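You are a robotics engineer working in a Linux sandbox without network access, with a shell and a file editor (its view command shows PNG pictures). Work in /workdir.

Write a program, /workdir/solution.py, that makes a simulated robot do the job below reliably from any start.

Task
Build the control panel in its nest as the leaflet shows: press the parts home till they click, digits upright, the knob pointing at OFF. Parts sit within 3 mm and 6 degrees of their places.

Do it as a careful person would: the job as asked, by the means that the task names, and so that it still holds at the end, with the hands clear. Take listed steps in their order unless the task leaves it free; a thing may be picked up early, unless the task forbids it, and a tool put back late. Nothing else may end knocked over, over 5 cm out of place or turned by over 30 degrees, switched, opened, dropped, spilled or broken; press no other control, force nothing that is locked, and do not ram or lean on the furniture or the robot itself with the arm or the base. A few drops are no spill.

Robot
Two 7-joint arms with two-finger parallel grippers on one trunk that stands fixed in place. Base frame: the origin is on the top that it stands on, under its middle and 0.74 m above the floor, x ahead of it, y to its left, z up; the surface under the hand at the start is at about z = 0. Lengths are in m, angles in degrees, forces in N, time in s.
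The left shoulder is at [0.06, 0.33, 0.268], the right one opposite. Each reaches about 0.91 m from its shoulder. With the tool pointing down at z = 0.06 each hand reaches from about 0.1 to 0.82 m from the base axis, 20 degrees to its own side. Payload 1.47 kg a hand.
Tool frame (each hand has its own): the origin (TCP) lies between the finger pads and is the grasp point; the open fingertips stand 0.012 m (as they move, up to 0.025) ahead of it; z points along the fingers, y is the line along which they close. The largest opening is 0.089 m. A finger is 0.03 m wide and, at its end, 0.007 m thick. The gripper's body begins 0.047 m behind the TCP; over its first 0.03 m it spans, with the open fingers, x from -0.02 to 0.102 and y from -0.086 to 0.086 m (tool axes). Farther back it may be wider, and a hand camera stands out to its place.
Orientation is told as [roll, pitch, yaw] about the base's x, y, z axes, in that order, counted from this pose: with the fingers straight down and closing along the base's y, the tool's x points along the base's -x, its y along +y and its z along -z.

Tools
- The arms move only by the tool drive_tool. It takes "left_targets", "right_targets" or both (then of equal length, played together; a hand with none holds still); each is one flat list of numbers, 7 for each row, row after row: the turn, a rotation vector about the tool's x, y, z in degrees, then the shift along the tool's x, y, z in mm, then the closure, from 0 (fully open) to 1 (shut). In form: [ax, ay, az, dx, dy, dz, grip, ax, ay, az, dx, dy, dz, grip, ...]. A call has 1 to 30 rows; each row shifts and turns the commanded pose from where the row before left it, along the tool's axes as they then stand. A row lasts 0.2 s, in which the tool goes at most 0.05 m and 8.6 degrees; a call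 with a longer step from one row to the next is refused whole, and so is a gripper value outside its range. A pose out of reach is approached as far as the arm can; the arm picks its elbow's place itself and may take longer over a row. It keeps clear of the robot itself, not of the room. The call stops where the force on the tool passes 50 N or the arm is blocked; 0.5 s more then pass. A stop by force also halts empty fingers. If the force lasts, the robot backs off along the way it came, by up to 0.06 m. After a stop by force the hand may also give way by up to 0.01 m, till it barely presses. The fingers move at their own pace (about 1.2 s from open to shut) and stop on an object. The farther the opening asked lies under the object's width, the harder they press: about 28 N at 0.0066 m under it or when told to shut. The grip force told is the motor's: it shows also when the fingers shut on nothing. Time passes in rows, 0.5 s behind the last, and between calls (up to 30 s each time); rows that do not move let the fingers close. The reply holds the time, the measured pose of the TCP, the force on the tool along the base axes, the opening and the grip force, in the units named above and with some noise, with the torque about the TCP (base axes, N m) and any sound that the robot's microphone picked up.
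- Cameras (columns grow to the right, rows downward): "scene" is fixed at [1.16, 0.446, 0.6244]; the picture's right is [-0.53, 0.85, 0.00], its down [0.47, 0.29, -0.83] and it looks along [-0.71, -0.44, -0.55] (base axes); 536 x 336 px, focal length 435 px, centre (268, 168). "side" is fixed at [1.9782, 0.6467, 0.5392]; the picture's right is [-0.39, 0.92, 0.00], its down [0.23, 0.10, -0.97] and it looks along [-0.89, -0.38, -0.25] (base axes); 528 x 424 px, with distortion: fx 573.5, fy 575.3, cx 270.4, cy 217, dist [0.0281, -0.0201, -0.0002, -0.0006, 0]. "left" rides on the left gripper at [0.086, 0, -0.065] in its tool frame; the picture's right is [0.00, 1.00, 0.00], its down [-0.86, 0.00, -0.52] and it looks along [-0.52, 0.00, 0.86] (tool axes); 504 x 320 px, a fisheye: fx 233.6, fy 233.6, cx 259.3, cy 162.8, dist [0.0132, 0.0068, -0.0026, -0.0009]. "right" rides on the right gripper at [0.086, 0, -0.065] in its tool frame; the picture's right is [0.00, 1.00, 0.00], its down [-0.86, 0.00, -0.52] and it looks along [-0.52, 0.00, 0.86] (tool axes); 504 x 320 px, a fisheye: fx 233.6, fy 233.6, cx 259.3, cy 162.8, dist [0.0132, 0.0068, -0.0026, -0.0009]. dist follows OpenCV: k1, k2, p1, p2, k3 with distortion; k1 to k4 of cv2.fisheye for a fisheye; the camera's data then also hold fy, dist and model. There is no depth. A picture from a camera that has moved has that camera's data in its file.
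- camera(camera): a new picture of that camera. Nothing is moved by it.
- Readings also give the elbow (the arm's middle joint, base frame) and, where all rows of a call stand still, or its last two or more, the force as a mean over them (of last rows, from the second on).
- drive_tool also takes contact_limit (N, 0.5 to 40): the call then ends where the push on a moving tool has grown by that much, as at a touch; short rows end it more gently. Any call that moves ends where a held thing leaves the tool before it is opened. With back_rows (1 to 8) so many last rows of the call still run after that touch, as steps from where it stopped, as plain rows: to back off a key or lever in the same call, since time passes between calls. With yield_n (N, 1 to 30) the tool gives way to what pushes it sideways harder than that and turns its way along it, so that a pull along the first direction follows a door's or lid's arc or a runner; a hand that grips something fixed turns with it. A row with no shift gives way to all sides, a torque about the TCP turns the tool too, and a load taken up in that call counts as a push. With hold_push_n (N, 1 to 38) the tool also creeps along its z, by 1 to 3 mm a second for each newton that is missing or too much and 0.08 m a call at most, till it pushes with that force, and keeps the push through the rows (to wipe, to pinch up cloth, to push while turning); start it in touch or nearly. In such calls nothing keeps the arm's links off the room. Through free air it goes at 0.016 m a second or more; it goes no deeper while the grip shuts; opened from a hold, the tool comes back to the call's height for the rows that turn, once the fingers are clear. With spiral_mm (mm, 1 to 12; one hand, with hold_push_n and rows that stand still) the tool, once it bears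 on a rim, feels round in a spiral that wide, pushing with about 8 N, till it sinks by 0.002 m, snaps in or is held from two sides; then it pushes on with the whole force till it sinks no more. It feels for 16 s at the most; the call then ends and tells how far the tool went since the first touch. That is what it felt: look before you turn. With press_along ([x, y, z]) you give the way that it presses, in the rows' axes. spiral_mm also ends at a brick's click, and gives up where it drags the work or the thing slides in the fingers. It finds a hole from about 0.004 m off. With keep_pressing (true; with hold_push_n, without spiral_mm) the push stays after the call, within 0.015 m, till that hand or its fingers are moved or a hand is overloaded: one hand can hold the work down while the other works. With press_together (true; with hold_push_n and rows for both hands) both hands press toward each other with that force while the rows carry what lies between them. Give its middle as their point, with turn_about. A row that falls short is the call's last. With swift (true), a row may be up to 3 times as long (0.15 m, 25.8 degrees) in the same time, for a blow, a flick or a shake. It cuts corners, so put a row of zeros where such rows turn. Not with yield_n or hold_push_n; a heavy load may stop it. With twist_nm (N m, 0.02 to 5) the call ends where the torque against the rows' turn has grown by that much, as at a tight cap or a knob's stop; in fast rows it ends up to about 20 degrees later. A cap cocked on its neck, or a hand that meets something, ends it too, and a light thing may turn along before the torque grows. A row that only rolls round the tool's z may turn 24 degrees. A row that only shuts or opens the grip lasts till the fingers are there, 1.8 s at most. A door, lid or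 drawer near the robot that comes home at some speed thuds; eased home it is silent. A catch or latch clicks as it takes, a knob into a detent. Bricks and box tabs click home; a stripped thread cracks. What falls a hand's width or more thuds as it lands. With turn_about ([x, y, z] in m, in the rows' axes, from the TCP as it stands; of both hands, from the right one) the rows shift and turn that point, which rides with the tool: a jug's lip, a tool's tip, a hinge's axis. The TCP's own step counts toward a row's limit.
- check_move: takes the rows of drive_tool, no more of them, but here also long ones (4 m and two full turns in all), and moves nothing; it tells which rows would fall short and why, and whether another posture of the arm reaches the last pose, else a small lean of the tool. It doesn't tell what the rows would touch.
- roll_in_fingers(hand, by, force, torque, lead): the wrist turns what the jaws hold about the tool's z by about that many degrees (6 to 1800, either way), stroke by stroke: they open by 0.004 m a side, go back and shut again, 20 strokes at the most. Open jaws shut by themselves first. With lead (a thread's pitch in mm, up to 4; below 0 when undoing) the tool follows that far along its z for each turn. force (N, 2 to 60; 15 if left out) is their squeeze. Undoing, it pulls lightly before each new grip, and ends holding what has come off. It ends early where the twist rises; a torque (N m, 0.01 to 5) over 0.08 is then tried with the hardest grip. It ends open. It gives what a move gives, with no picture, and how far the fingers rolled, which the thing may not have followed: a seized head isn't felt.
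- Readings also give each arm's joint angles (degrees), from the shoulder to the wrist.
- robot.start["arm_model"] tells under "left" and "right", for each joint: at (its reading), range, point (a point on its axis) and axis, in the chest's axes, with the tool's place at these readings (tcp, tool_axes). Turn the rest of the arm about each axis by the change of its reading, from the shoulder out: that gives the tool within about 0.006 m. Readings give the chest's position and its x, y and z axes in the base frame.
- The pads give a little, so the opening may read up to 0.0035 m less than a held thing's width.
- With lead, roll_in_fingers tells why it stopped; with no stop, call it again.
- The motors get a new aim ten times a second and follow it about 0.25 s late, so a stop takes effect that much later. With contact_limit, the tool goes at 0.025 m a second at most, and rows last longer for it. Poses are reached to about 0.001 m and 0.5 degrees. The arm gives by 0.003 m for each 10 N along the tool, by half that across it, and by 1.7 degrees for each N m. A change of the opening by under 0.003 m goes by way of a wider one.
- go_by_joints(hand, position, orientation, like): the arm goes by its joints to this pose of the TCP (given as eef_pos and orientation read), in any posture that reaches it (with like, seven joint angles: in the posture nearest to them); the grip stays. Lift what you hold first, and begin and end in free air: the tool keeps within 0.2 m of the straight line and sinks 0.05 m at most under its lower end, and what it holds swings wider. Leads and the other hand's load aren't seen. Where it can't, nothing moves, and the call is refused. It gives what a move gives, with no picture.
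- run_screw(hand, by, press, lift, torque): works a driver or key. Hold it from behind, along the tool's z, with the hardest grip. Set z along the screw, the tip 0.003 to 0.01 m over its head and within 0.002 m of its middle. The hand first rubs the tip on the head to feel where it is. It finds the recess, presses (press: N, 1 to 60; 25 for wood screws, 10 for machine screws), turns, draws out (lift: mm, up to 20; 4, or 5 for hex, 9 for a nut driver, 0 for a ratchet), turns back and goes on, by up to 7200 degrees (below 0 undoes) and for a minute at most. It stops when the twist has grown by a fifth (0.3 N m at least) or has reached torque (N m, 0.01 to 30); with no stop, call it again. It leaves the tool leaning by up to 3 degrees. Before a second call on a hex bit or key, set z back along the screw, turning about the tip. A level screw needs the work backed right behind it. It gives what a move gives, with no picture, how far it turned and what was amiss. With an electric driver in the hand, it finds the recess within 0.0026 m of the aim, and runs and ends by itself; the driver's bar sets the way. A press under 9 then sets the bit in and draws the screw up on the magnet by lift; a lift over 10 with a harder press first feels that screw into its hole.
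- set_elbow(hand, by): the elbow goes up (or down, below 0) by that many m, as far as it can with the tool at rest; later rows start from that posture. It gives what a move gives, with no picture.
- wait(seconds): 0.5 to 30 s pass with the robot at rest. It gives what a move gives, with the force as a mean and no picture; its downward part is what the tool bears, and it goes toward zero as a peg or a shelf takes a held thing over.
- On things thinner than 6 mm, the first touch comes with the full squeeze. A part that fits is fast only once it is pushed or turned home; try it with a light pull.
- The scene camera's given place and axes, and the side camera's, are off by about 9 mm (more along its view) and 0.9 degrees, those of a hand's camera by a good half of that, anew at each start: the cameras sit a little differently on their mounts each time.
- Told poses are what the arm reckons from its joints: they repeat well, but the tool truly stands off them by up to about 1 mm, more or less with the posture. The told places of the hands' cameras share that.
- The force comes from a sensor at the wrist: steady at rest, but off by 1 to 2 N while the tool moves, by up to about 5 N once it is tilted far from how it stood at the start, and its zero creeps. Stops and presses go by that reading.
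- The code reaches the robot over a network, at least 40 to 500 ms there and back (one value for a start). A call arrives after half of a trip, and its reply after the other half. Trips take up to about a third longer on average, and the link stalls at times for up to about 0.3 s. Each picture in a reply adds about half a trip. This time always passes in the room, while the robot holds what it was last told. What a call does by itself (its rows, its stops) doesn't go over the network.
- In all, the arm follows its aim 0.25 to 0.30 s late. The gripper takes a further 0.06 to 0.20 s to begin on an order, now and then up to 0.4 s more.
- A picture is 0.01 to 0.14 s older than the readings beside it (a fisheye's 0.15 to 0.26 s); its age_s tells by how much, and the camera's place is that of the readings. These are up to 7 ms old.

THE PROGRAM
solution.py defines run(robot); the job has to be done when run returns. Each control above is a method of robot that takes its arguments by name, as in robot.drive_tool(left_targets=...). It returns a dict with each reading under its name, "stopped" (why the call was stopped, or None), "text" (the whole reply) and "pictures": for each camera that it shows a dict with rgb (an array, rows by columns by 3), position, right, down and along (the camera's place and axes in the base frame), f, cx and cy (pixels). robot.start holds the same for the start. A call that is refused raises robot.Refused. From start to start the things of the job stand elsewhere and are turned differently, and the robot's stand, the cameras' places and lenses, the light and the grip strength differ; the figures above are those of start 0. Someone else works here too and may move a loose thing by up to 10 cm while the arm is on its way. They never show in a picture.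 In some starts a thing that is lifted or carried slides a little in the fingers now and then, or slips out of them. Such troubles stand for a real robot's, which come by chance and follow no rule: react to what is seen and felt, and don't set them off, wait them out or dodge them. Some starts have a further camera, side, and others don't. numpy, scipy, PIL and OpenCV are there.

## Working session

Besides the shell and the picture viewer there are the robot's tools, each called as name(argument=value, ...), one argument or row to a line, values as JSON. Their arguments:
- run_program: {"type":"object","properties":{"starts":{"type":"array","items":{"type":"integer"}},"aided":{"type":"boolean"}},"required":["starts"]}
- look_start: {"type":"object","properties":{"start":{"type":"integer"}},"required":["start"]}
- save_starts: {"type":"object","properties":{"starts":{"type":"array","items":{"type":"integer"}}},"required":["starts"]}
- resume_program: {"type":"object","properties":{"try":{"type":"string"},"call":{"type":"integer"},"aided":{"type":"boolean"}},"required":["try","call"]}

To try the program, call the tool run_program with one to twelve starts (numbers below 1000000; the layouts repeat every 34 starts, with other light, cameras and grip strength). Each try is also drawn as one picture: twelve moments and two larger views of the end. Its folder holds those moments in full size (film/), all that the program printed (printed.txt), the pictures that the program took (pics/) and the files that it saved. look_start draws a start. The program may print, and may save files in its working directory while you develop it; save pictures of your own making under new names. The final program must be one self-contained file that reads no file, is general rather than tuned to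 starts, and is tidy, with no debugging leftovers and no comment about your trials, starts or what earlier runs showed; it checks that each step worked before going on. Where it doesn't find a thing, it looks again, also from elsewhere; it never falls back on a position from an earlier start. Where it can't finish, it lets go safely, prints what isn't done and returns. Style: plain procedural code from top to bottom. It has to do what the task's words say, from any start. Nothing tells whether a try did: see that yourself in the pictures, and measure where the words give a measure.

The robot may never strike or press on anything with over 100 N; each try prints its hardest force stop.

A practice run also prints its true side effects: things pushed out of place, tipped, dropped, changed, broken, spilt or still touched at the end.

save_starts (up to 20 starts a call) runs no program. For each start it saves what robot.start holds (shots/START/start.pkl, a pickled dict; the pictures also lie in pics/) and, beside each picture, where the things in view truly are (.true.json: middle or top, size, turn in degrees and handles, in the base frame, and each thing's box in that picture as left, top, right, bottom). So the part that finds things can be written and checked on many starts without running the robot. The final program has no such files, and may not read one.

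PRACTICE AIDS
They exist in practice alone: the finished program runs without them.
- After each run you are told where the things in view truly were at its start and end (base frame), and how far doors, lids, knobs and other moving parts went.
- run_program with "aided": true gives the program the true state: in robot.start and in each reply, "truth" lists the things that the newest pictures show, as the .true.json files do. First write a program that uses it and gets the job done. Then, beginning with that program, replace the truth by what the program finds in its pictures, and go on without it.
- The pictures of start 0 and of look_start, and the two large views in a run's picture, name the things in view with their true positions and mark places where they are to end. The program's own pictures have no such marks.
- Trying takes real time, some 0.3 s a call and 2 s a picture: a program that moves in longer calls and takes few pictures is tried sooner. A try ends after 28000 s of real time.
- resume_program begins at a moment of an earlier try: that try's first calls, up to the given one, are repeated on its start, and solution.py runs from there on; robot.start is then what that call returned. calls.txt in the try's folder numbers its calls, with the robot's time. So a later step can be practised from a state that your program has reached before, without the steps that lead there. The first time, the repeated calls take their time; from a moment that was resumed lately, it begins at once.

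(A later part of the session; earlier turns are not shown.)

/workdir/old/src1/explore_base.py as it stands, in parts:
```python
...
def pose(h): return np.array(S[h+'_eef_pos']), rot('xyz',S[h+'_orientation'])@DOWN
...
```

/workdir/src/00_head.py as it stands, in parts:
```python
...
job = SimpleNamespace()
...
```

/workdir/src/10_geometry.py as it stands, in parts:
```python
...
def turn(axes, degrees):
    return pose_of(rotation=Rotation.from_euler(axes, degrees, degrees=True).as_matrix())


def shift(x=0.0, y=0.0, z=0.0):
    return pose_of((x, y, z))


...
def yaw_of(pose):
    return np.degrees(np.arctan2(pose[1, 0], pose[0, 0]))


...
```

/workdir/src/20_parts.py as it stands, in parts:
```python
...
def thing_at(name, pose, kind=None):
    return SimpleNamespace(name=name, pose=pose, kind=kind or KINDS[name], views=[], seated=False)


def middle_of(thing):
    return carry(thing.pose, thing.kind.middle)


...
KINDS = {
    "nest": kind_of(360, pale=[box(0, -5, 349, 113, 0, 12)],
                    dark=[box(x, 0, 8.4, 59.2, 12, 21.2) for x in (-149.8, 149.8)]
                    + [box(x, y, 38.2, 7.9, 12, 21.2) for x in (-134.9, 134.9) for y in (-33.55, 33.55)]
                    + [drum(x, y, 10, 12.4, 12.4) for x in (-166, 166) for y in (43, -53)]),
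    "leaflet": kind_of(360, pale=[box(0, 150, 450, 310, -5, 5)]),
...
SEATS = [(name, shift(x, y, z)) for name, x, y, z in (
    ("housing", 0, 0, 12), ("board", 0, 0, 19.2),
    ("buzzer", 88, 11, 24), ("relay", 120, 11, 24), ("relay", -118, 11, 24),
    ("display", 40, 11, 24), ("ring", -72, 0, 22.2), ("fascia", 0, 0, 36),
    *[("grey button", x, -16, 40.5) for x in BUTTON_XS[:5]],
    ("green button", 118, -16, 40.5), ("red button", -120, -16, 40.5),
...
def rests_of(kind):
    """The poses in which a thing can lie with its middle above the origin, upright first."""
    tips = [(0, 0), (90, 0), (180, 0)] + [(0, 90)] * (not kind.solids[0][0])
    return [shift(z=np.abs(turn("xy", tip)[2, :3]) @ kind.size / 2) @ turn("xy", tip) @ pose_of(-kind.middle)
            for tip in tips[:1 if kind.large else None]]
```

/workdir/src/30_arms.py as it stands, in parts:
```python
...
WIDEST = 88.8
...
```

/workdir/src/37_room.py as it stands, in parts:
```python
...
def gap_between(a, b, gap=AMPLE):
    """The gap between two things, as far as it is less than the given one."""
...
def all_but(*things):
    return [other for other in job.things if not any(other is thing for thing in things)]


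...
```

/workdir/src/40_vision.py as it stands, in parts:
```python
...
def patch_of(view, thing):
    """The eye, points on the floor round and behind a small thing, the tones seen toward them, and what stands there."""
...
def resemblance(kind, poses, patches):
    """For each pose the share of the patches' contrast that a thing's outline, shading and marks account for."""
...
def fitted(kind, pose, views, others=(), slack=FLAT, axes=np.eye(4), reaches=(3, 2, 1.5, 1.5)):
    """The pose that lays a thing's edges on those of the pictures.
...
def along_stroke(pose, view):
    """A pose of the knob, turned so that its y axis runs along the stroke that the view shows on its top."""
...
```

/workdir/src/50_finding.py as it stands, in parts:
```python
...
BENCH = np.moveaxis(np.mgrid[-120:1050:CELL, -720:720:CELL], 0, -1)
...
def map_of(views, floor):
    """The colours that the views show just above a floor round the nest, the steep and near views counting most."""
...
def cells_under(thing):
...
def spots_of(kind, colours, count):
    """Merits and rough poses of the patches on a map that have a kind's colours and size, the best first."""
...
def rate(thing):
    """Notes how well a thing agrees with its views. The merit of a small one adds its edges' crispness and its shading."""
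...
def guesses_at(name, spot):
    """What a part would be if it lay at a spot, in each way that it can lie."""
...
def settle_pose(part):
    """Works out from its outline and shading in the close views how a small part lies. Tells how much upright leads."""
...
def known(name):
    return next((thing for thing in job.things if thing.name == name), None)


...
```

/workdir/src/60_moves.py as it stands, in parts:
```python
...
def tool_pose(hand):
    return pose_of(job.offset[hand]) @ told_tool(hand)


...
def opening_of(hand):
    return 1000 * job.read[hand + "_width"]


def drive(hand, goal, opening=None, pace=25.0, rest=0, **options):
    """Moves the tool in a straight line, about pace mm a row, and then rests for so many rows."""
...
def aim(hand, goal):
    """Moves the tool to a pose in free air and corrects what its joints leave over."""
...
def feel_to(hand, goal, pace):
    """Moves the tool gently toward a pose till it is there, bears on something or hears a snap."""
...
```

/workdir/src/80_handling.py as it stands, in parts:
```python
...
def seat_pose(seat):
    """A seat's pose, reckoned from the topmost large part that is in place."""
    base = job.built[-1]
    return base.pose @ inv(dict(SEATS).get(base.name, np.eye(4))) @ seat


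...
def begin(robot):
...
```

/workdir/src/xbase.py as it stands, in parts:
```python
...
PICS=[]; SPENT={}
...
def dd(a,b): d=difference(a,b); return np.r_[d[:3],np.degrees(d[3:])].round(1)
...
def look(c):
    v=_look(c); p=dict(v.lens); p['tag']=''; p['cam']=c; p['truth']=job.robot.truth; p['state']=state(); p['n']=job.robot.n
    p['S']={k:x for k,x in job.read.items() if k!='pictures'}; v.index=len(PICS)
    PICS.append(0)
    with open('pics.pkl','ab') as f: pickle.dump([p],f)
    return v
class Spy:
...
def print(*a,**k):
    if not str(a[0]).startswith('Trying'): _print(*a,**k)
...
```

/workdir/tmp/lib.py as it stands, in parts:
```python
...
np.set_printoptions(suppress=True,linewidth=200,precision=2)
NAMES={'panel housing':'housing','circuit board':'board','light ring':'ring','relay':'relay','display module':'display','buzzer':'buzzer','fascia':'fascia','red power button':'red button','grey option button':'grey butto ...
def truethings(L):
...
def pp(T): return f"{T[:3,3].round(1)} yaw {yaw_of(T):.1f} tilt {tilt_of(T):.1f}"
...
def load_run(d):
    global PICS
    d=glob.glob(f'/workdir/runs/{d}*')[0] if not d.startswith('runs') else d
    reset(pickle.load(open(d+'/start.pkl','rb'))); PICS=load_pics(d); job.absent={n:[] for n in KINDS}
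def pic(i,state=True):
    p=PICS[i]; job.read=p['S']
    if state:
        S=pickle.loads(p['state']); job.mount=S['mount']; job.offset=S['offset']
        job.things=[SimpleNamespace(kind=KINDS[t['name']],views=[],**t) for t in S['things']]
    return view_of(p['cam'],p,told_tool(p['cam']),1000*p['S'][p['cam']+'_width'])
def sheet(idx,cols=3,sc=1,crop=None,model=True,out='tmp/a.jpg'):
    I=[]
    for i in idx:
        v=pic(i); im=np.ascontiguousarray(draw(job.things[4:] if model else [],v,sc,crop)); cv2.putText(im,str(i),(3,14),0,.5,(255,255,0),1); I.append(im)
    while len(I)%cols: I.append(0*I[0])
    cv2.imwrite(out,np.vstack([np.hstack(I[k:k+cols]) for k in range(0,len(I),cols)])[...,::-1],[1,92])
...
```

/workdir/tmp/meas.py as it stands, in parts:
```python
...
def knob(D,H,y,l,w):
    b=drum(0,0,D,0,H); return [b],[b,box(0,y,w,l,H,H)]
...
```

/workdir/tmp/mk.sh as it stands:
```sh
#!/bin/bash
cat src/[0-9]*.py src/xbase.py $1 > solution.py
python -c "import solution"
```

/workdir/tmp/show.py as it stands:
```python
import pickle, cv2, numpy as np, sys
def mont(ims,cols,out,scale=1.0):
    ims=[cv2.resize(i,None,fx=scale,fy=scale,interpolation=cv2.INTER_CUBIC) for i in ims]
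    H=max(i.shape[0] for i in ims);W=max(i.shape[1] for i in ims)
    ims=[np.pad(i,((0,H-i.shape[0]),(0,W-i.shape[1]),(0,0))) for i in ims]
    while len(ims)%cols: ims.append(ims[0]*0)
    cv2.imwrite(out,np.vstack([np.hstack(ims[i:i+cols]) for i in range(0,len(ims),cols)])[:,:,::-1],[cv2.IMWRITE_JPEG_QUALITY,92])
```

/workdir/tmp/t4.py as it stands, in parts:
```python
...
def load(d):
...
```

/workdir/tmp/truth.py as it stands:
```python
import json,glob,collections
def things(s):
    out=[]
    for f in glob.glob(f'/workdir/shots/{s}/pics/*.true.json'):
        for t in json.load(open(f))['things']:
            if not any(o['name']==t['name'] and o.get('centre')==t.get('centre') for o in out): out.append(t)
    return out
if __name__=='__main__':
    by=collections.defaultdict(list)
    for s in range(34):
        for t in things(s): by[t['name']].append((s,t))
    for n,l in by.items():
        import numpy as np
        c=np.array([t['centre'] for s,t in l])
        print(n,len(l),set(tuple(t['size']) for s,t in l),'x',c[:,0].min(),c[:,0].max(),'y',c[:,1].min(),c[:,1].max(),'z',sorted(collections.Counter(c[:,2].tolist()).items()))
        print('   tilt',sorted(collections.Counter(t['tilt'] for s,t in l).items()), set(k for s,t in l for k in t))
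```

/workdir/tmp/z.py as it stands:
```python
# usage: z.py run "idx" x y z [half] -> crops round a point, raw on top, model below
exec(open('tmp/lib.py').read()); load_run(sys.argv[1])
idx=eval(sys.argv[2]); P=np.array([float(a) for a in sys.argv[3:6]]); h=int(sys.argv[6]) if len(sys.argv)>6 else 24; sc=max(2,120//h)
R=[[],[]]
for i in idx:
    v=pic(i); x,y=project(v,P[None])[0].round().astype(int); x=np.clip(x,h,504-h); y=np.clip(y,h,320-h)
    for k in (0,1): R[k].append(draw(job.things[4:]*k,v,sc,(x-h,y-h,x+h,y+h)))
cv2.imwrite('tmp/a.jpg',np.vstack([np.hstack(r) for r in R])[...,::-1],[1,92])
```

View /workdir/tmp/a.jpg

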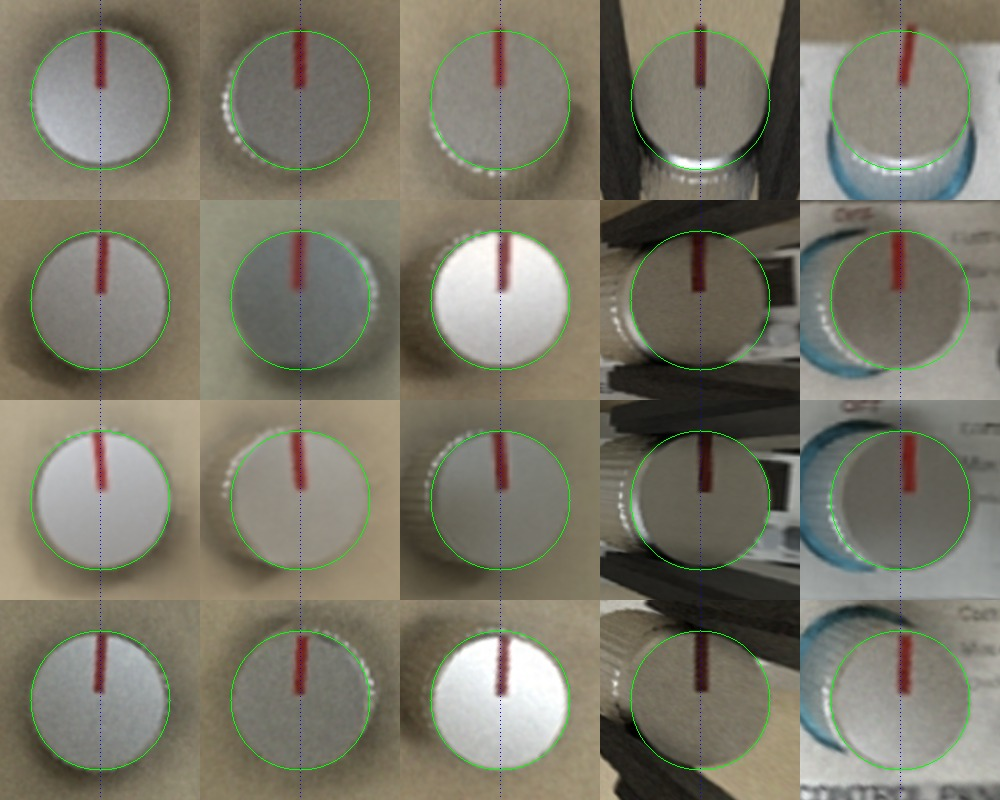

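```bash
cd /workdir; tail -26 runs/032_start54/trace.txt | cut -c1-260;  grep -B3 -A3 -n "did not get" runs/032_start61/log.txt | cut -c1-200;  grep -B3 -A3 -n "did not get" runs/032_start70/log.txt | cut -c1-200; grep -B3 -A3 -n "did not get" runs/032_start73/log.txt | cut -c1-200
```

```text
895 go_by r {} [  99.9 -157.9   90.2] [-4.5, -11.9, -55.3] w 66.1 F [-1.0, -0.3, 0.4] [136 -67 -60 169 -52  85   1]  
896 OFF 32 [141. -80. -61. 173. -60.  83.  -8.]
896 go_by r {} [  60.  -126.7   97.4] [0.1, -0.1, -37.3] w 66.1 F [-1.0, 0.1, 0.6] [138 -75 -58 173 -57  78 -10]  
897 drive r {} [  61.2 -126.2   97.7] [0.1, -0.1, -37.4] w 50.8 F [-0.6, -0.1, 0.5] [138 -75 -58 173 -57  78 -10]  
900 drive r {} [  60.6 -126.7   60.3] [0.1, -0.1, -36.9] w 50.8 F [-0.9, 0.1, 0.7] [138 -69 -68 176 -67  71 -10]  
901 drive r {} [  61.9 -125.9   60.5] [-0.1, 0.4, -36.9] w 50.8 F [-0.8, 0.2, 0.4] [137 -70 -69 176 -67  71 -10]  
902 drive r {} [  60.5 -126.7   61. ] [0.1, 0.0, -36.9] w 50.8 F [-0.8, 0.2, 0.6] [138 -70 -68 176 -67  71 -10]  
903 drive r {'contact_limit': 5} [  60.5 -126.5   32.4] [0.0, -0.2, -36.9] w 50.8 F [-0.8, 0.1, 0.6] [141 -64 -78 176 -76  65  -7]  
904 drive r {} [  60.4 -126.5   32.6] [0.0, -0.1, -36.9] w 34.7 F [-0.8, 0.2, 0.7] [141 -64 -78 176 -76  65  -7]  
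905 drive r {} [  60.9 -126.4   97.8] [-0.3, -0.2, -36.9] w 34.7 F [-0.9, 0.1, 0.0] [138 -74 -58 173 -56  78 -11]  
906 go_by r {} [  75.7 -162.2  111.7] [1.5, -19.0, -39.1] w 34.7 F [-0.6, -0.3, 0.7] [144 -59 -44 170 -44  85  -5]  
907 go_by r {} [ 145.  -108.8  166.4] [3.9, -17.8, -56.4] w 34.7 F [-0.7, -0.2, 0.4] [117 -41 -31 157 -33  78 -18]  
908 go_by r {} [221.5 -64.  205.6] [5.4, -15.7, -68.7] w 34.7 F [-0.8, -0.3, 0.5] [ 95 -26 -23 143 -25  73 -28]  
909 go_by r {} [311.5 -27.3 217.8] [5.2, -13.3, -76.9] w 34.7 F [-1.0, 0.1, 0.4] [ 73 -10 -15 129 -17  68 -38]  
910 go_by r {} [419.8 -13.7 195.1] [2.8, -8.5, -83.1] w 34.7 F [-1.1, 0.1, 0.2] [ 53   6  -8 115  -9  62 -48]  
911 go_by r {} [542.3 -40.7 146.6] [-0.1, -0.1, -89.8] w 34.7 F [-0.5, 0.3, 0.0] [ 31  22   0 102   0  56 -59]  
914 drive r {} [541.2 -39.5 112.1] [0.0, -0.5, -90.3] w 34.7 F [-0.7, 0.1, 0.5] [ 31  25   0 104  -1  52 -58]  
915 drive r {} [541.8 -41.  112.4] [0.1, 0.0, -90.3] w 34.7 F [-0.9, 0.3, 0.3] [ 30  25   1 104   0  51 -58]  
916 drive r {} [542.  -39.6 111.4] [0.0, -0.5, -89.8] w 34.7 F [-0.9, 0.4, 0.2] [ 31  25   0 104  -1  52 -58]  
917 drive r {'contact_limit': 5} [542.3 -39.4  81.1] [0.1, 0.0, -90.4] w 34.3 F [-0.7, 0.1, 3.1] [ 30  28   1 105  -1  47 -58]  
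918 drive r {'hold_push_n': 12} [542.3 -39.2  79.9] [0.1, -0.2, -90.4] w 34.3 F [-5.5, -2.6, 11.9] [ 30  28   1 105  -1  47 -58]  ['heard: snap']
919 drive r {} [542.  -39.3  80. ] [0.1, 0.0, -90.4] w 51.4 F [-0.9, 0.5, 0.5] [ 30  28   1 105  -1  47 -58]  
920 drive r {} [541.7 -39.3 139. ] [0.1, 0.0, -90.3] w 51.4 F [-1.0, 0.1, 0.5] [ 30  23   1 102  -1  55 -58]  
923 go_by r {} [ 509.7 -160.8  279.4] [0.4, -0.2, -120.1] w 51.4 F [-0.5, 0.4, 0.4] [ 25   0  -4 108   0  72 -39]  
924 go_by r {} [ 414.1 -266.1  379.6] [0.5, 0.2, -150.4] w 51.4 F [-1.0, 0.3, 0.5] [ 10 -22   0 114   0  88 -19]  
925 go_by r {} [ 280.1 -330.5  430.2] [0.2, 0.4, 179.9] w 51.4 F [-0.7, 0.3, 0.5] [  0 -45   0 120   0 104   0]  
40-309/54 RELAY [451. 119. -0.] yaw -116.4 tilt 0.0 0.74 2.18 576 | true [0. -0. 0.5] tilt 0/0 yaw 0
41-313/55  hover [-0.1 -0.1 -0. 0. 0. -0.1] [0.67] | true [0.1 0. 0.5] tilt 0/0 yaw 0
42-317/55  grip [0.5 0.6 -0.7 -0. -0. -0.3] 0.0
43:320/55 HITCH the left arm did not get where it should
44-326/57  hint 1 [480. 82. -0.] yaw 99.5 tilt 0.0 2.94 False | true [-0. 0. 0.5] tilt 0/0 yaw -2
45-348/61 RELAY [479.8 81.6 -0. ] yaw -82.3 tilt 0.0 0.78 2.29 641 | true [0.2 0.4 0.5] tilt 0/0 yaw 0
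46-352/62  hover [0.7 0.5 -0. -0. 0. 0.1] [0.69] | true [-0.4 -0.1 0.5] tilt 0/0 yaw 0
60-501/66 FASCIA [648.6 360.3 0.4] yaw 179.8 tilt 0.2 0.94 0.94 884 | true [-0.6 -0.4 -3.4] tilt 0/0 yaw 0
61-506/67  hover [-0.3 -0.3 -0. -0.1 -0.1 -0.1] [0.9] | true [-0.3 -0.1 -3.4] tilt 0/0 yaw 0
62-510/67  grip [0.2 0.3 1.2 -0.1 -0.3 0.2] 0.1
63:513/67 HITCH the left arm did not get where it should
64-521/69  hint 1 [596.2 219.3 -0.6] yaw 179.1 tilt 1.5 1.89 False | true [-0.2 -0. -2.4] tilt 0/2 yaw -0
65-535/73 FASCIA [596.6 218.6 0.4] yaw 179.1 tilt 0.3 0.94 0.94 941 | true [-0.6 0.3 -3.4] tilt 0/0 yaw -0
66-539/74  hover [-0.7 -0.2 0.1 0.1 -0.1 -0.1] [0.91] | true [0.1 0.5 -3.5] tilt 0/0 yaw -0
```

```bash
cd /workdir; cat > tmp/f.py <<'E'
exec(open('tmp/lib.py').read()); load_run('032_start57')
V=[pic(j,False) for j in range(17)]; pic(18)
fa=known('fascia'); print(pp(fa.pose), pp(known('leaflet').pose), gap_between(fa,known('leaflet')))
sheet([12,13,72,73],2,1)
for n,keep in ((12,['board','nest']),(17,['board','nest','leaflet'])):
    pic(18); job.views=V[:n]; job.things=job.things[:4]+[t for t in job.things if t.name in keep]
    colours=map_of(job.views,np.zeros(BENCH.shape[:2]))
    for t in job.things: colours[cells_under(t)]=0.5
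    for m,spot in spots_of(KINDS['fascia'],colours,8):
        print(n,round(m,2),pp(spot),[(pp(g.pose),round(g.score,2)) for g in guesses_at('fascia',shift(z=10)@spot)])
E
python tmp/f.py; grep -n -A22 "755/118" runs/032_start56/log.txt | cut -c1-200
```

```text
[ 420.1 -397.6  -11.9] yaw 0.1 tilt 27.6 [ 459.3 -401.8   -0. ] yaw -179.9 tilt 60.0 -4.295357074342171
12 0.79 [ 276. -234.    0.] yaw 164.0 tilt 0.0 [('[ 277.6 -232.5    4.1] yaw 162.0 tilt 8.0', np.float64(0.68)), ('[ 277.3 -231.6    5.4] yaw -17.3 tilt 10.2', np.float64(0.78))]
12 0.61 [ 399. -399.    0.] yaw 0.0 tilt 0.0 [('[ 427.8 -398.1   -4.4] yaw -2.0 tilt 16.3', np.float64(0.7)), ('[ 409.4 -400.1   -6.3] yaw -179.8 tilt 16.2', np.float64(0.69))]
12 0.57 [ 498. -399.    0.] yaw 176.0 tilt 0.0 [('[ 498.5 -401.    -6.9] yaw 180.0 tilt 15.6', np.float64(0.67)), ('[ 476.8 -401.5   -4. ] yaw 0.4 tilt 10.9', np.float64(0.67))]
12 0.52 [ 369. -261.    0.] yaw 164.0 tilt 0.0 [('[ 335.  -253.1    2.5] yaw 165.8 tilt 11.2', np.float64(0.49)), ('[ 329.5 -245.6    7.8] yaw -16.5 tilt 8.9', np.float64(0.52))]
12 0.51 [ 183. -207.    0.] yaw 164.0 tilt 0.0 [('[ 218.3 -218.3    0.3] yaw 162.6 tilt 9.3', np.float64(0.55)), ('[ 215.6 -216.4    1.4] yaw -15.8 tilt 8.0', np.float64(0.51))]
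12 0.43 [ 318. -453.    0.] yaw 0.0 tilt 0.0 [('[ 347.3 -446.    -7.4] yaw 0.6 tilt 21.0', np.float64(0.47)), ('[ 351.7 -453.    -2.3] yaw -178.1 tilt 22.0', np.float64(0.48))]
12 0.42 [ 525. -285.    0.] yaw 88.0 tilt 0.0 [('[ 526.9 -295.1  -16.3] yaw 89.6 tilt 6.9', np.float64(0.57)), ('[ 527.5 -298.1  -17.2] yaw -89.9 tilt 5.0', np.float64(0.47))]
12 0.38 [ 591. -429.    0.] yaw 156.0 tilt 0.0 [('[ 588.7 -425.2    2.4] yaw 155.2 tilt 10.8', np.float64(0.62)), ('[ 590.8 -421.5    7.4] yaw -23.8 tilt 15.8', np.float64(0.62))]
17 0.8 [ 276. -234.    0.] yaw 164.0 tilt 0.0 [('[ 277.2 -232.7    5.5] yaw 162.0 tilt 6.0', np.float64(0.67)), ('[ 277.4 -232.2    7.5] yaw -18.0 tilt 11.5', np.float64(0.85))]
17 0.53 [ 369. -261.    0.] yaw 164.0 tilt 0.0 [('[ 350.5 -256.3    4.5] yaw 162.0 tilt 6.7', np.float64(0.47)), ('[ 332.2 -249.9    2. ] yaw -18.0 tilt 8.9', np.float64(0.49))]
17 0.5 [ 183. -207.    0.] yaw 164.0 tilt 0.0 [('[ 216.5 -212.9    5.9] yaw 162.1 tilt 6.9', np.float64(0.49)), ('[ 207.4 -209.4    3.2] yaw -17.7 tilt 10.8', np.float64(0.49))]
17 0.4 [ 525. -243.    0.] yaw 88.0 tilt 0.0 [('[ 529.8 -273.5  -21.8] yaw 85.1 tilt 15.3', np.float64(0.45)), ('[ 524.7 -272.6   -4.5] yaw -90.6 tilt 10.7', np.float64(0.33))]
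17 0.39 [ 540. -402.    0.] yaw 0.0 tilt 0.0 [('[ 538.8 -410.2    4.8] yaw 0.7 tilt 15.9', np.float64(0.74)), ('[ 525.9 -410.     7.3] yaw -179.0 tilt 20.4', np.float64(0.7))]
17 0.39 [ 381. -402.    0.] yaw 0.0 tilt 0.0 [('[ 408.9 -407.4   -2.3] yaw 0.1 tilt 1.0', np.float64(0.73)), ('[ 407.7 -410.5    0.9] yaw -179.5 tilt 9.9', np.float64(0.7))]
17 0.37 [ 840. -396.    0.] yaw 88.0 tilt 0.0 [('[ 839.6 -426.5   -8.8] yaw 90.3 tilt 11.2', np.float64(0.43)), ('[ 839.7 -435.7   -0.9] yaw -89.7 tilt 7.6', np.float64(0.4))]
17 0.36 [ 981. -339.    0.] yaw 84.0 tilt 0.0 [('[ 971.7 -352.    13.6] yaw 85.9 tilt 24.0', np.float64(0.49)), ('[ 984.4 -357.1    8. ] yaw -97.1 tilt 23.6', np.float64(0.51))]
122:755/118 HITCH the left arm did not get where it should
123-762/120 GREY BUTTON [399.4 129.6 0. ] yaw 75.0 tilt 0.0 0.35 1.09 1392 | true [-1.4 -1.6 -2. ] tilt 90/0
124-768/121  hover [-0.2 0. -0. -0. -0. 0. ] [0.08] | true [-1.2 -1.6 -2. ] tilt 90/0
125-768/121 HITCH the grey button is no longer where it was
126-782/125 GREY BUTTON [396.3 140.2 7. ] yaw 28.7 tilt 90.0 0.19 0.79 1425 | true [-2.6 -4.3 -0. ] tilt 90/90
127-782/125 MOVE grey button left [390.1 126.5 28. ] yaw 28.7 tilt 180.0 -> [364.4 99. 28. ] yaw -150.0 tilt 180.0
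128-787/126  hover [-0.1 -0.1 0. 0. 0. 0.1] [0.06] | true [-2.5 -4.2 -0. ] tilt 90/90
129-787/126 HITCH the grey button is no longer where it was
130-809/130 GREY BUTTON [397.3 138. 7. ] yaw 16.3 tilt 90.0 0.31 1.01 1469 | true [-1.9 -1.4 -0. ] tilt 90/90
131-809/130 MOVE grey button left [388.4 126. 28. ] yaw 16.3 tilt 180.0 -> [354. 81. 28.] yaw 90.0 tilt 180.0
132-814/131  hover [0.3 -0.1 -0. -0. -0. -0. ] [0.13] | true [-2.1 -1.3 -0. ] tilt 90/90
133-814/131 HITCH the grey button is no longer where it was
134-821/133 GREY BUTTON [398.5 128.1 -0. ] yaw 143.4 tilt 0.0 0.47 1.31 1491 | true [-0.5 -0.1 -2. ] tilt 90/0
135-827/134  hover [0.1 -0.4 -0. 0. -0. -0. ] [0.21] | true [-0.5 0.3 -2. ] tilt 90/0
136-827/134 HITCH the grey button is no longer where it was
137-833/136  merit 0.94 [399.9 125.5 18. ] yaw 119.8 tilt 180.0 | true [-1.9 2.5 -2. ] tilt 90/180
138-833/136 HITCH the grey button is not where it was
139-901/149 HITCH the left arm did not get where it should
140-1000/166  hint 16 [400.1 124.1 -0. ] yaw -102.3 tilt 0.0 1.73 True | true [64.9 -159.1 40. ] tilt 0/0
141-1022/172 GREY BUTTON [396.6 137.7 7. ] yaw 22.0 tilt 90.0 0.31 1.03 1880 | true [-2. -1.3 -0. ] tilt 90/90
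142-1022/172 MOVE grey button right [388.8 124.8 28. ] yaw 22.0 tilt 180.0 -> [364.4 99. 28. ] yaw -150.0 tilt 180.0
143-1030/173  hover [0.6 -0.5 -0. -0. -0. -0.1] [0.35] | true [-2.5 -0.8 -0. ] tilt 90/90
144-1035/173  grip [-0. -0.4 -0.2 0.4 -0.2 -0.4] 0.0
```

View /workdir/tmp/a.jpg

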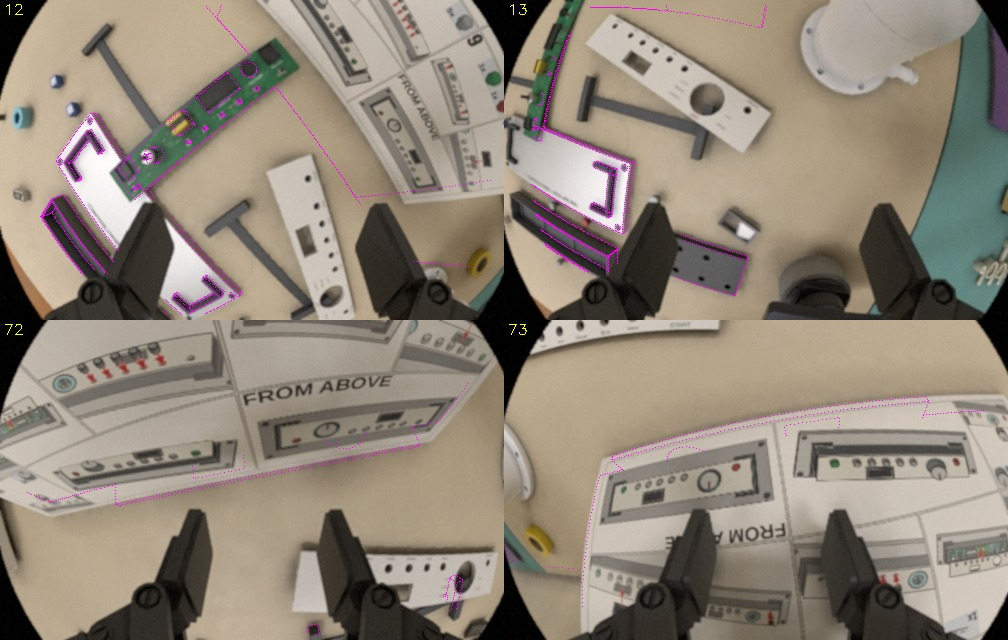

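```bash
cd /workdir; sed -n 100,122p runs/032_start56/log.txt | cut -c1-200;  sed -n 144,152p runs/032_start56/log.txt | cut -c1-200; grep STOCK runs/032_start56/log.txt | cut -c1-900
```

```text
650/102  hover [-0.1 -0.2 -0. 0. -0. 0. ] [0.55] | true [-0.1 0.1 0. ] tilt 0/0
655/102  grip [-0.3 -0.4 -0.2 0.4 -0.2 -0.4] 0.1
661/103  in hand [0.8 -0.1 0.1 0. 0.2 0. ] [0.24] | true [-0.9 -0.2 0.7] tilt 1/1
666/103  base [-0.3 -0.6 -0. ] touch [0.3 0.4 0.9] [0.9, 0.3, 0.6] 
667/103  press False [1. 0.2 -1.1] [-2.4, 3.6, 11.2] heard: snap 
671/104  seated [0.5 -0.1 0. ] [0.5] heard: snap | true [-1.2 0.4 -0.3] tilt 0/0
682/106 GREY BUTTON [343.7 67. -0. ] yaw -31.8 tilt 0.0 0.62 1.72 1247 | true [0.3 -0. 0. ] tilt 0/0
690/107  hover [0.2 -0.6 -0. -0. -0. -0. ] [0.51] | true [0.1 0.6 0. ] tilt 0/0
693/107  grip [0.3 -0.4 0.4 0.2 0.1 0. ] -0.4
698/108  in hand [-0.6 -0.2 -0. -0. -1.5 -0. ] [0.17] | true [0.4 -0.1 0.1] tilt 0/1
703/108  base [-0.7 0. -0. ] touch [0.3 0.1 1.3] [0.3, 0.3, 1.1] 
704/108  press False [0.7 -0.3 -0.1] [-2.9, 2.9, 11.3] heard: snap 
708/109  seated [1.4 -0.3 0. ] [0.5] heard: snap | true [-0.4 0.6 -0.3] tilt 0/0
714/111 GREY BUTTON [311.3 -41.6 -0. ] yaw -80.2 tilt 0.0 0.6 1.66 1304 | true [0.7 0.6 0. ] tilt 0/0
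718/112  hover [0.1 0.1 -0. 0. 0. 0. ] [0.54] | true [0.7 0.5 0. ] tilt 0/0
723/112  grip [0.3 1.1 -0.4 -0.1 -0. 0.5] 0.1
727/113  in hand [-0.5 0.2 -0. -0. 0.3 0. ] [0.21] | true [0.3 0.4 -0.3] tilt 0/0
732/113  base [0.3 -0.3 -0.1] touch [0.3 -0. 1.1] [-0.2, 0.4, 1.2] 
733/113  press False [0.7 -0.3 -1. ] [-3.6, 2.2, 11.1] heard: snap 
737/114  seated [2.2 -0.4 -0. ] [0.54] heard: snap | true [-1.5 -0. -0.3] tilt 0/0
752/118 GREY BUTTON [397.4 138.1 7. ] yaw 14.3 tilt 90.0 0.36 1.11 1367 | true [-1.6 -1.4 0. ] tilt 90/90
752/118 MOVE grey button left [383.5 125.3 28.5] yaw 14.3 tilt 120.0 -> [482.3 98.4 28.5] yaw -120.0 tilt 120.0
755/118 HITCH the left arm did not get where it should
1035/173  grip [-0. -0.4 -0.2 0.4 -0.2 -0.4] 0.0
1041/174  in hand [0.1 -0.5 -0. -0. -0. -0. ] [-0.12] | true [1.5 1.4 -0.3] tilt 90/90
1043/174  laid [0.2 0.3 -0.2 0.2 0.2 0.2] [-0.8, -1.3, -1.1]
1062/178 GREY BUTTON [357.7 85.9 7. ] yaw -149.8 tilt 90.0 0.53 1.7 1953 | true [0.8 -0.7 -0. ] tilt 90/90
1062/178 MOVE grey button right [342.3 112.4 26.8] yaw -59.8 tilt 120.0 -> [454.2 84. 30.6] yaw 180.0 tilt 150.0
1076/179  hover [-0.1 -0.5 -0. -0. -0. -0.2] [0.45] | true [0.9 -0.2 -0. ] tilt 90/90
1081/179  grip [-0.2 -0.6 0.5 -0. 0. -0.2] 0.1
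1089/180  in hand [-0.4 0.2 0. -0. -0.7 -0. ] [0.57] | true [-0.8 -0.6 -0.9] tilt 1/1
1091/180  laid [0.2 0. 0.7 -0. -0.1 -0.2] [-1.3, -1.1, 1.3]
79/17 STOCK tray[229 15]0:1.84 board[679 -224]1:0.73 fasci[321 -262]1:0.93 housi[519 77]1:0.74 rack[356 -169]0:1.73 red b[331 165]0:3.46 green[129 58]0:3.06 ring[865 -23]0:2.95 relay[771 4]0:2.59 relay[860 -110]0:2.36 grey [344 67]0:2.76 windo[423 156]0:2.75 buzze[504 -203]0:2.71 grey [312 -41]0:2.67 grey [533 195]0:2.64 knob[269 -85]0:2.48 grey [143 -194]0:2.39 displ[771 -71]0:2.39 grey [576 36]0:1.42 missing []
161/31 STOCK tray[229 15]0:1.84 fasci[321 -262]1:0.93 red b[331 165]0:3.46 green[129 58]0:3.06 ring[865 -23]0:2.95 relay[771 4]0:2.59 relay[860 -110]0:2.36 grey [344 67]0:2.76 windo[423 156]0:2.75 buzze[504 -203]0:2.71 grey [312 -41]0:2.67 grey [533 195]0:2.64 knob[269 -85]0:2.48 grey [143 -194]0:2.39 displ[771 -71]0:2.39 grey [576 36]0:1.42 rack[357 -170]0:1.75 rack[691 -204]0:1.67 missing []
521/81 STOCK tray[229 15]0:1.84 red b[331 165]0:3.46 green[129 58]0:3.06 grey [344 67]0:2.76 windo[423 156]0:2.75 grey [312 -41]0:2.67 grey [533 195]0:2.64 knob[269 -85]0:2.48 grey [143 -194]0:2.39 grey [576 36]0:1.42 rack[357 -170]0:1.73 rack[693 -205]0:1.66 missing []
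```

```bash
cd /workdir; python tmp/z.py 032_start56 "[114,115,116,117,120,172]" 396 137 7 24
```

```text
(no output)
```

View /workdir/tmp/a.jpg

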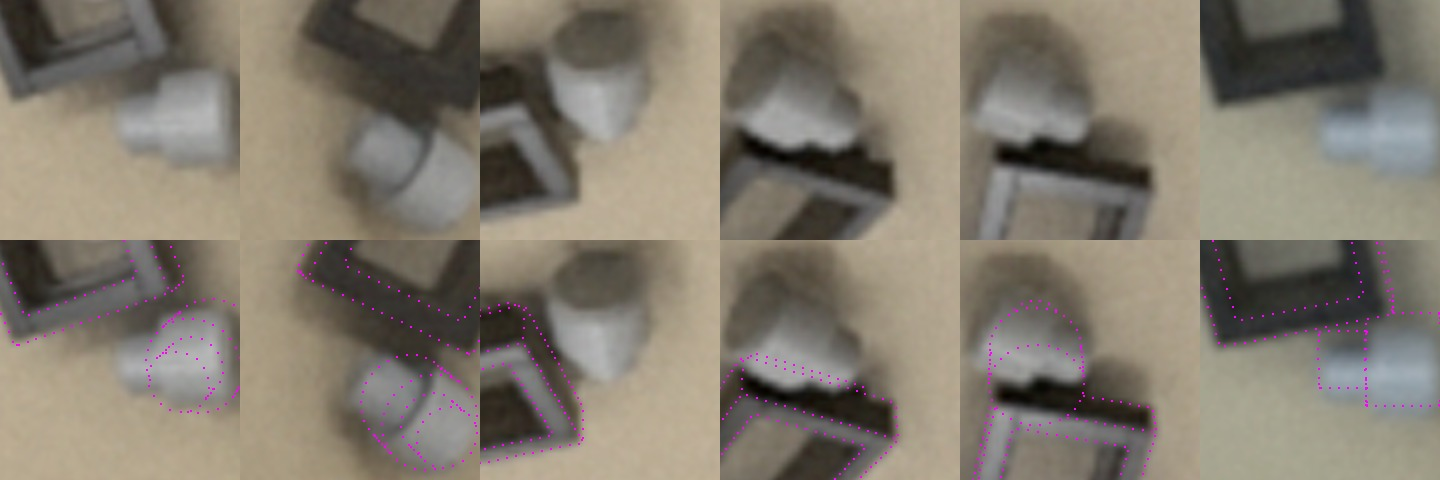

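```bash
cd /workdir; cat > tmp/f.py <<'E'
exec(open('tmp/lib.py').read()); load_run('032_start56')
T=[t for t in PICS[115]['truth'] if t['name'] in('grey option button','display window') and abs(t['centre'][0]-.41)<.03 and t['centre'][1]>.1]
print(T)
for idx,st in (((114,115,116,117),117),((118,119),119),((131,132),132)):
    V=[pic(j,False) for j in idx]; pic(st); job.views=V
    job.things=[t for t in job.things if not(t.name=='grey button' and not t.seated)]
    w=known('window'); print('window',pp(w.pose), pp(fitted(w.kind,w.pose,V,all_but(w),reaches=(5,4,3,2,1.5))))
    k=KINDS['grey button']; c=1000*np.array(T[0]['centre'])
    for refit in (0,1):
        if refit: w.pose=fitted(w.kind,w.pose,V,all_but(w),reaches=(5,4,3,2,1.5))
        for yaw in (5,10,15,20,25):
            p=thing_at('grey button',shift(c[0],c[1])@turn('z',yaw)@rests_of(k)[1]); p.views=V; rate(p)
            print(idx,refit,yaw,round(p.score,2),round(p.merit,2),resemblance(k,p.pose[None],[patch_of(v,p) for v in V]))
        G=guesses_at('grey button',shift(398,130)); print([(pp(g.pose),round(g.merit,2)) for g in G])
        g=max(G,key=lambda g:g.merit); print(settle_pose(g),pp(g.pose),middle_of(g),g.merit)
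E
python tmp/f.py
```

```text
[{'name': 'grey option button', 'centre': [0.398, 0.128, 0.007], 'size': [0.014, 0.014, 0.018], 'yaw': -158.0, 'tilt': 90, 'foot_top_z': [-0.002, 0.016]}, {'name': 'display window', 'centre': [0.423, 0.156, 0.006], 'size': [0.05, 0.026, 0.011], 'yaw': 34.0, 'tilt': 0, 'foot_top_z': [0.0, 0.011]}]
window [423.3 155.6  -0. ] yaw -146.5 tilt 0.0 [423.3 155.7   0. ] yaw -146.5 tilt 0.0
(114, 115, 116, 117) 0 5 0.32 1.02 [0.46]
(114, 115, 116, 117) 0 10 0.36 1.1 [0.47]
(114, 115, 116, 117) 0 15 0.41 1.22 [0.48]
(114, 115, 116, 117) 0 20 0.42 1.22 [0.49]
(114, 115, 116, 117) 0 25 0.41 1.18 [0.48]
[('[398.5 123.9   0. ] yaw 177.5 tilt 0.0', np.float64(0.84)), ('[395.5 135.8   7. ] yaw 22.5 tilt 90.0', np.float64(1.33)), ('[399.4 126.9  18. ] yaw 107.5 tilt 180.0', np.float64(1.07))]
-0.21332723760469396 [395.5 135.8   7. ] yaw 22.5 tilt 90.0 [398.98 127.46   7.  ] 1.3308568478696057
(114, 115, 116, 117) 1 5 0.32 1.01 [0.46]
(114, 115, 116, 117) 1 10 0.36 1.1 [0.47]
(114, 115, 116, 117) 1 15 0.41 1.21 [0.48]
(114, 115, 116, 117) 1 20 0.42 1.22 [0.48]
(114, 115, 116, 117) 1 25 0.41 1.18 [0.47]
[('[399.  125.8  -0. ] yaw 166.3 tilt 0.0', np.float64(0.94)), ('[395.2 136.1   7. ] yaw 23.7 tilt 90.0', np.float64(1.32)), ('[399.4 126.6  18. ] yaw -13.9 tilt 180.0', np.float64(1.08))]
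-0.24534472375060457 [395.2 136.1   7. ] yaw 23.7 tilt 90.0 [398.82 127.82   7.  ] 1.3157635959885017
window [423.3 155.6  -0. ] yaw -146.5 tilt 0.0 [423.2 155.5  -0. ] yaw -146.4 tilt 0.0
(118, 119) 0 5 0.22 0.89 [0.44]
(118, 119) 0 10 0.24 0.95 [0.46]
(118, 119) 0 15 0.26 1.0 [0.47]
(118, 119) 0 20 0.27 1.01 [0.47]
(118, 119) 0 25 0.29 1.02 [0.46]
[('[399.2 128.7  -0. ] yaw 94.7 tilt 0.0', np.float64(1.12)), ('[387.9 127.    7. ] yaw 108.0 tilt 90.0', np.float64(0.91)), ('[399.6 126.1  18. ] yaw 103.8 tilt 180.0', np.float64(1.03))]
0.11433916513763931 [399.2 128.7  -0. ] yaw 94.7 tilt 0.0 [399.21 128.71   9.  ] 1.119078525757242
(118, 119) 1 5 0.22 0.89 [0.44]
(118, 119) 1 10 0.24 0.96 [0.46]
(118, 119) 1 15 0.26 1.01 [0.47]
(118, 119) 1 20 0.27 1.01 [0.47]
(118, 119) 1 25 0.29 1.03 [0.46]
[('[399.1 128.6  -0. ] yaw 40.0 tilt 0.0', np.float64(1.13)), ('[395.4 135.6   7. ] yaw 22.7 tilt 90.0', np.float64(1.16)), ('[399.6 126.1  18. ] yaw 11.0 tilt 180.0', np.float64(1.04))]
0.13568344489600292 [399.9 129.5   0. ] yaw 78.8 tilt 0.0 [399.92 129.49   9.01] 1.0718863008171038
window [423.3 155.6  -0. ] yaw -146.5 tilt 0.0 [423.  155.4   0. ] yaw -146.5 tilt 0.0
(131, 132) 0 5 0.3 1.06 [0.49]
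(131, 132) 0 10 0.34 1.12 [0.5]
(131, 132) 0 15 0.38 1.21 [0.51]
(131, 132) 0 20 0.39 1.22 [0.51]
(131, 132) 0 25 0.41 1.22 [0.5]
[('[398.5 128.1  -0. ] yaw 162.1 tilt 0.0', np.float64(1.32)), ('[388.1 124.4   7. ] yaw 102.2 tilt 90.0', np.float64(1.12)), ('[400.2 123.6  18. ] yaw 169.7 tilt 180.0', np.float64(1.07))]
0.07670443319666109 [398.5 128.1  -0. ] yaw 162.1 tilt 0.0 [398.5  128.12   9.  ] 1.3180736762729268
(131, 132) 1 5 0.3 1.07 [0.5]
(131, 132) 1 10 0.34 1.13 [0.51]
(131, 132) 1 15 0.38 1.22 [0.52]
(131, 132) 1 20 0.39 1.23 [0.53]
(131, 132) 1 25 0.41 1.24 [0.51]
[('[398.5 128.1  -0. ] yaw 108.9 tilt 0.0', np.float64(1.34)), ('[388.1 124.9   7. ] yaw 99.3 tilt 90.0', np.float64(1.09)), ('[399.3 125.8  18. ] yaw 81.2 tilt 180.0', np.float64(1.21))]
0.056876627406734936 [398.5 128.1  -0. ] yaw 108.9 tilt 0.0 [398.53 128.12   9.  ] 1.3408892793779712
```

```bash
cd /workdir; tail -16 runs/032_start54/calls.txt | cut -c1-160; cat tmp/ed.py; ls tmp/x*.py; cat tmp/x1.py | head -30
```

```text
910 1606.6 s go_by_joints
911 1608.0 s go_by_joints
912 1609.3 s wait
913 1609.5 s camera
914 1611.4 s drive_tool
915 1612.8 s drive_tool
916 1614.2 s drive_tool
917 1617.2 s drive_tool
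918 1619.4 s drive_tool
919 1621.6 s drive_tool
920 1623.6 s drive_tool
921 1624.8 s wait
922 1625.0 s camera
923 1627.0 s go_by_joints
924 1628.5 s go_by_joints
925 1630.0 s go_by_joints
def sub(f,a,b):
    import glob
    f=glob.glob('/workdir/src/'+f+'*')[0] if f[0].isdigit() else f
    s=open(f).read(); assert s.count(a)==1,(f,a,s.count(a)); open(f,'w').write(s.replace(a,b))
def func(f,name,text):
    """replace (or append) a top-level function"""
    import glob,re
    f=glob.glob('/workdir/src/'+f+'*')[0]; s=open(f).read()
    m=re.search(r'^def '+name+r'\(.*?(?=^\S|\Z)',s,re.S|re.M); text=text.strip('\n')+'\n\n\n' if text else ''
    open(f,'w').write(s[:m.start()]+text+s[m.end():] if m else s+text)
tmp/x1.py

def run(robot):
    begin(robot); h='left'
    def go(q):
        a=joints_of(h); goal=link_poses(h,q)[0,-1]; t=job.read['time']
        try: r=note(robot.go_by_joints(hand=h,position=(goal[:3,3]/1000).tolist(),orientation=Rotation.from_matrix((goal@DOWN)[:3,:3]).as_euler('xyz',degrees=True).tolist(),like=q.tolist()))
        except robot.Refused as e: return 'REFUSED'
        return f"j6 {q[5]:.0f} s{np.abs(a-q).max():.0f} o{np.abs(joints_of(h)-q).max():.0f} t{r['time']-t:.1f}{r['stopped'] or ''}"
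    def stages(q,k):
        q=np.array(q,float); a=joints_of(h); o=[]
        for s in np.linspace(a,q,int((np.abs(q-a)/JOINT_STEP).max()/k)+2)[1:]:
            o.append(go(s))
            if np.abs(joints_of(h)-s).max()>30: break
        print(k,' | '.join(o))
    for x in SIDE: swing(x,np.array([15,-10,0,100,0,90,joints_of(x)[6]]))
    for x in SIDE: park(x)
    for q,k in (([6,-19,-11,119,-1,-3,23],10),([6,-19,-11,119,-1,-30,23],10),([6,-19,-11,119,-1,-30,23],6),([6,-19,-11,119,-1,-15,23],4),([-34,-20,28,112,63,5,-28],10),([28,-21,-34,115,-49,1,63],10),([28,-21,-34,115,-49,1,63],5),([10,35,0,120,0,-30,0],10),([10,35,0,120,0,-2,0],10),([10,35,0,120,0,-2,0],50),([10,35,0,120,0,-30,0],50)):
        stages(q,k); travel(h,PARKED[h])
    A=np.array([138,-74,-59,172,-57,79,-157.])
    for w in ([114,-7,-45,125,-47,77,-28],[123,-31,-18,154,-67,113,25],[129,-23,-53,142,-67,67,-52],[127,-36,-34,122,-81,86,-151]):
        for r in route_between(h,joints_of(h),A): stages(r,8)
        stages(w,8)
    travel(h,PARKED[h])
```

```bash
cd /workdir; cat > tmp/x2.py <<'E'

def run(robot):
    f=open('/workdir/runs/032_start54/pics.pkl','rb')
    while f.peek(1): p=pickle.load(f)[0]
    S=pickle.loads(p['state']); st=pickle.load(open('/workdir/runs/032_start54/start.pkl','rb'))
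    spy=Spy(robot); spy.start=st; begin(spy); job.read=dict(p['S']); job.mount=S['mount']; job.offset=S['offset']
    job.things=[SimpleNamespace(kind=KINDS[t['name']],views=[],**t) for t in S['things']]
    job.built=[known('fascia')]; h='right'; job.closure[h]=1-51.4/WIDEST; knob=known('knob'); seat=seat_pose(SEATS[-1][1])
    def angle():
        v=look(h); knob.pose=fitted(knob.kind,seat,[v],all_but(knob)); return round(yaw_of(inv(seat)@along_stroke(knob.pose,v)),1), dd(seat,knob.pose)[:2]
    high=tool_pose(h); low=shift(0.5,0,-58)@high
    print(angle())
    for by in (8,-4,4,15,-15):
        job.heard=''
        aim(h,shift(z=25)@low); feel_to(h,low,5); drive(h,tool_pose(h),27,rest=3); a=tool_pose(h); print('grip',opening_of(h),job.read[h+'_wrist_force'],job.read[h+'_wrist_torque'])
        r=drive(h,a@turn('z',-by),rest=2,twist_nm=0.15); print(by,dd(a,tool_pose(h)),r['stopped'],opening_of(h),job.read[h+'_wrist_force'],job.read[h+'_wrist_torque'],job.heard)
        print('held',angle())
        drive(h,tool_pose(h),51,rest=2); drive(h,high); print('free',angle(),job.heard)
E
tmp/mk.sh tmp/x2.py
```

```text
(no output)
```

resume_program(
  try="032_start54",
  call=922,
  aided=true,
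)

```text
start 54: the program ran to its end; ended at 1705 s after 60 calls; force stops 0; side effects: none; picture: runs/033_start54/film.png
truly, at the start (base frame, m): panel housing middle [0.464, 0.064, 0.015], turned 178.0 degrees; circuit board middle [0.64, -0.252, 0.028], turned -147.0 degrees; light ring middle [0.733, 0.121, 0.013], turned 125.0 degrees; relay middle [0.586, 0.187, 0.009], turned 83.0 degrees; relay middle [0.832, 0.093, 0.009], turned -25.0 degrees; display module middle [0.519, 0.147, 0.01], turned 82.0 degrees; buzzer middle [0.884, -0.121, 0.009], turned -130.0 degrees; fascia middle [0.312, -0.2, 0.016], turned -11.0 degrees; red power button middle [0.356, 0.202, 0.009], turned 59.0 degrees; grey option button middle [0.485, 0.207, 0.009], turned 146.0 degrees; grey option button middle [0.105, 0.084, 0.009], turned -32.0 degrees; grey option button middle [0.393, 0.197, 0.009], turned 97.0 degrees; grey option button middle [0.426, 0.174, 0.009], turned -170.0 degrees; grey option button middle [0.259, -0.06, 0.009], turned 152.0 degrees; green start button middle [0.269, 0.205, 0.009], turned -166.0 degrees; display window middle [0.141, 0.212, 0.006], turned -3.0 degrees
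truly, at the end (base frame, m): panel housing middle [0.47, -0.051, 0.027], turned 0.0 degrees; circuit board middle [0.47, -0.051, 0.04], turned -180.0 degrees; light ring middle [0.542, -0.051, 0.035], turned -118.0 degrees; relay middle [0.588, -0.061, 0.033], turned -179.0 degrees; relay middle [0.35, -0.062, 0.033], turned -180.0 degrees; display module middle [0.43, -0.062, 0.034], turned 180.0 degrees; buzzer middle [0.382, -0.062, 0.033], turned 146.0 degrees; fascia middle [0.47, -0.051, 0.042], turned -180.0 degrees; red power button middle [0.59, -0.035, 0.049], turned 140.0 degrees; grey option button middle [0.416, -0.035, 0.049], turned 10.0 degrees; grey option button middle [0.468, -0.035, 0.049], turned -169.0 degrees; grey option button middle [0.39, -0.035, 0.049], turned 143.0 degrees; grey option button middle [0.442, -0.035, 0.049], turned 82.0 degrees; grey option button middle [0.494, -0.035, 0.049], turned 38.0 degrees; green start button middle [0.352, -0.035, 0.049], turned 135.0 degrees; display window middle [0.43, -0.062, 0.05], turned 0.0 degrees
(np.float64(-8.6), array([-0. ,  0.7]))
grip 34.3 [-1.2, 0.1, 0.8] [-0.02, -0.17, -0.02]
8 [-0.3 -0.3  0.   0.  -0.   1.6] stopped in row 2 (right hand): the torque grew by the amount asked; the commanded pose is now the measured one 34.3 [-1.1, -0.6, 0.7] [-0.04, -0.1, 0.03] 
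held (np.float64(-7.8), array([-0.2, -0. ]))
free (np.float64(-10.1), array([-0.1,  0.8])) 
grip 34.3 [-3.5, 0.1, 1.5] [-0.03, -0.1, -0.03]
-4 [ 0.2  0.1  0.   0.   0.  -1. ] stopped in row 2 (right hand): the torque grew by the amount asked; the commanded pose is now the measured one 34.3 [-1.6, 0.7, 0.5] [-0.05, -0.09, -0.09] 
held (np.float64(-8.6), array([-0.3,  0. ]))
free (np.float64(-9.4), array([0.1, 0.8])) 
grip 34.3 [-3.4, 0.0, 1.3] [-0.02, -0.11, -0.04]
4 [-0.2 -0.2  0.  -0.   0.1  1.1] stopped in row 2 (right hand): the torque grew by the amount asked; the commanded pose is now the measured one 33.9 [-1.7, -0.3, 0.8] [0.0, -0.12, 0.01] 
held (np.float64(-9.0), array([ 0.1, -0.1]))
free (np.float64(-10.0), array([0.2, 0.6])) 
grip 34.3 [-1.1, 0.4, 0.7] [-0.06, -0.13, -0.02]
15 [-1.   0.7  0.1 -0.   0.1  2.8] stopped in row 2 (right hand): the torque grew by the amount asked; the commanded pose is now the measured one 33.9 [-1.6, 0.1, 0.8] [-0.03, -0.12, 0.02] 
held (np.float64(-8.4), array([-0.2,  0. ]))
free (np.float64(-9.7), array([0.1, 0. ])) 
grip 34.3 [-0.8, 0.0, 0.7] [0.01, -0.12, -0.02]
-15 [-0.1  0.3  0.   0.1 -0.  -1.1] stopped in row 2 (right hand): the torque grew by the amount asked; the commanded pose is now the measured one 34.3 [-1.3, 0.5, 1.1] [-0.01, -0.13, -0.08] 
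held (np.float64(-9.3), array([-0.1,  0. ]))
free (np.float64(-10.2), array([-0.2,  0.2]))
```

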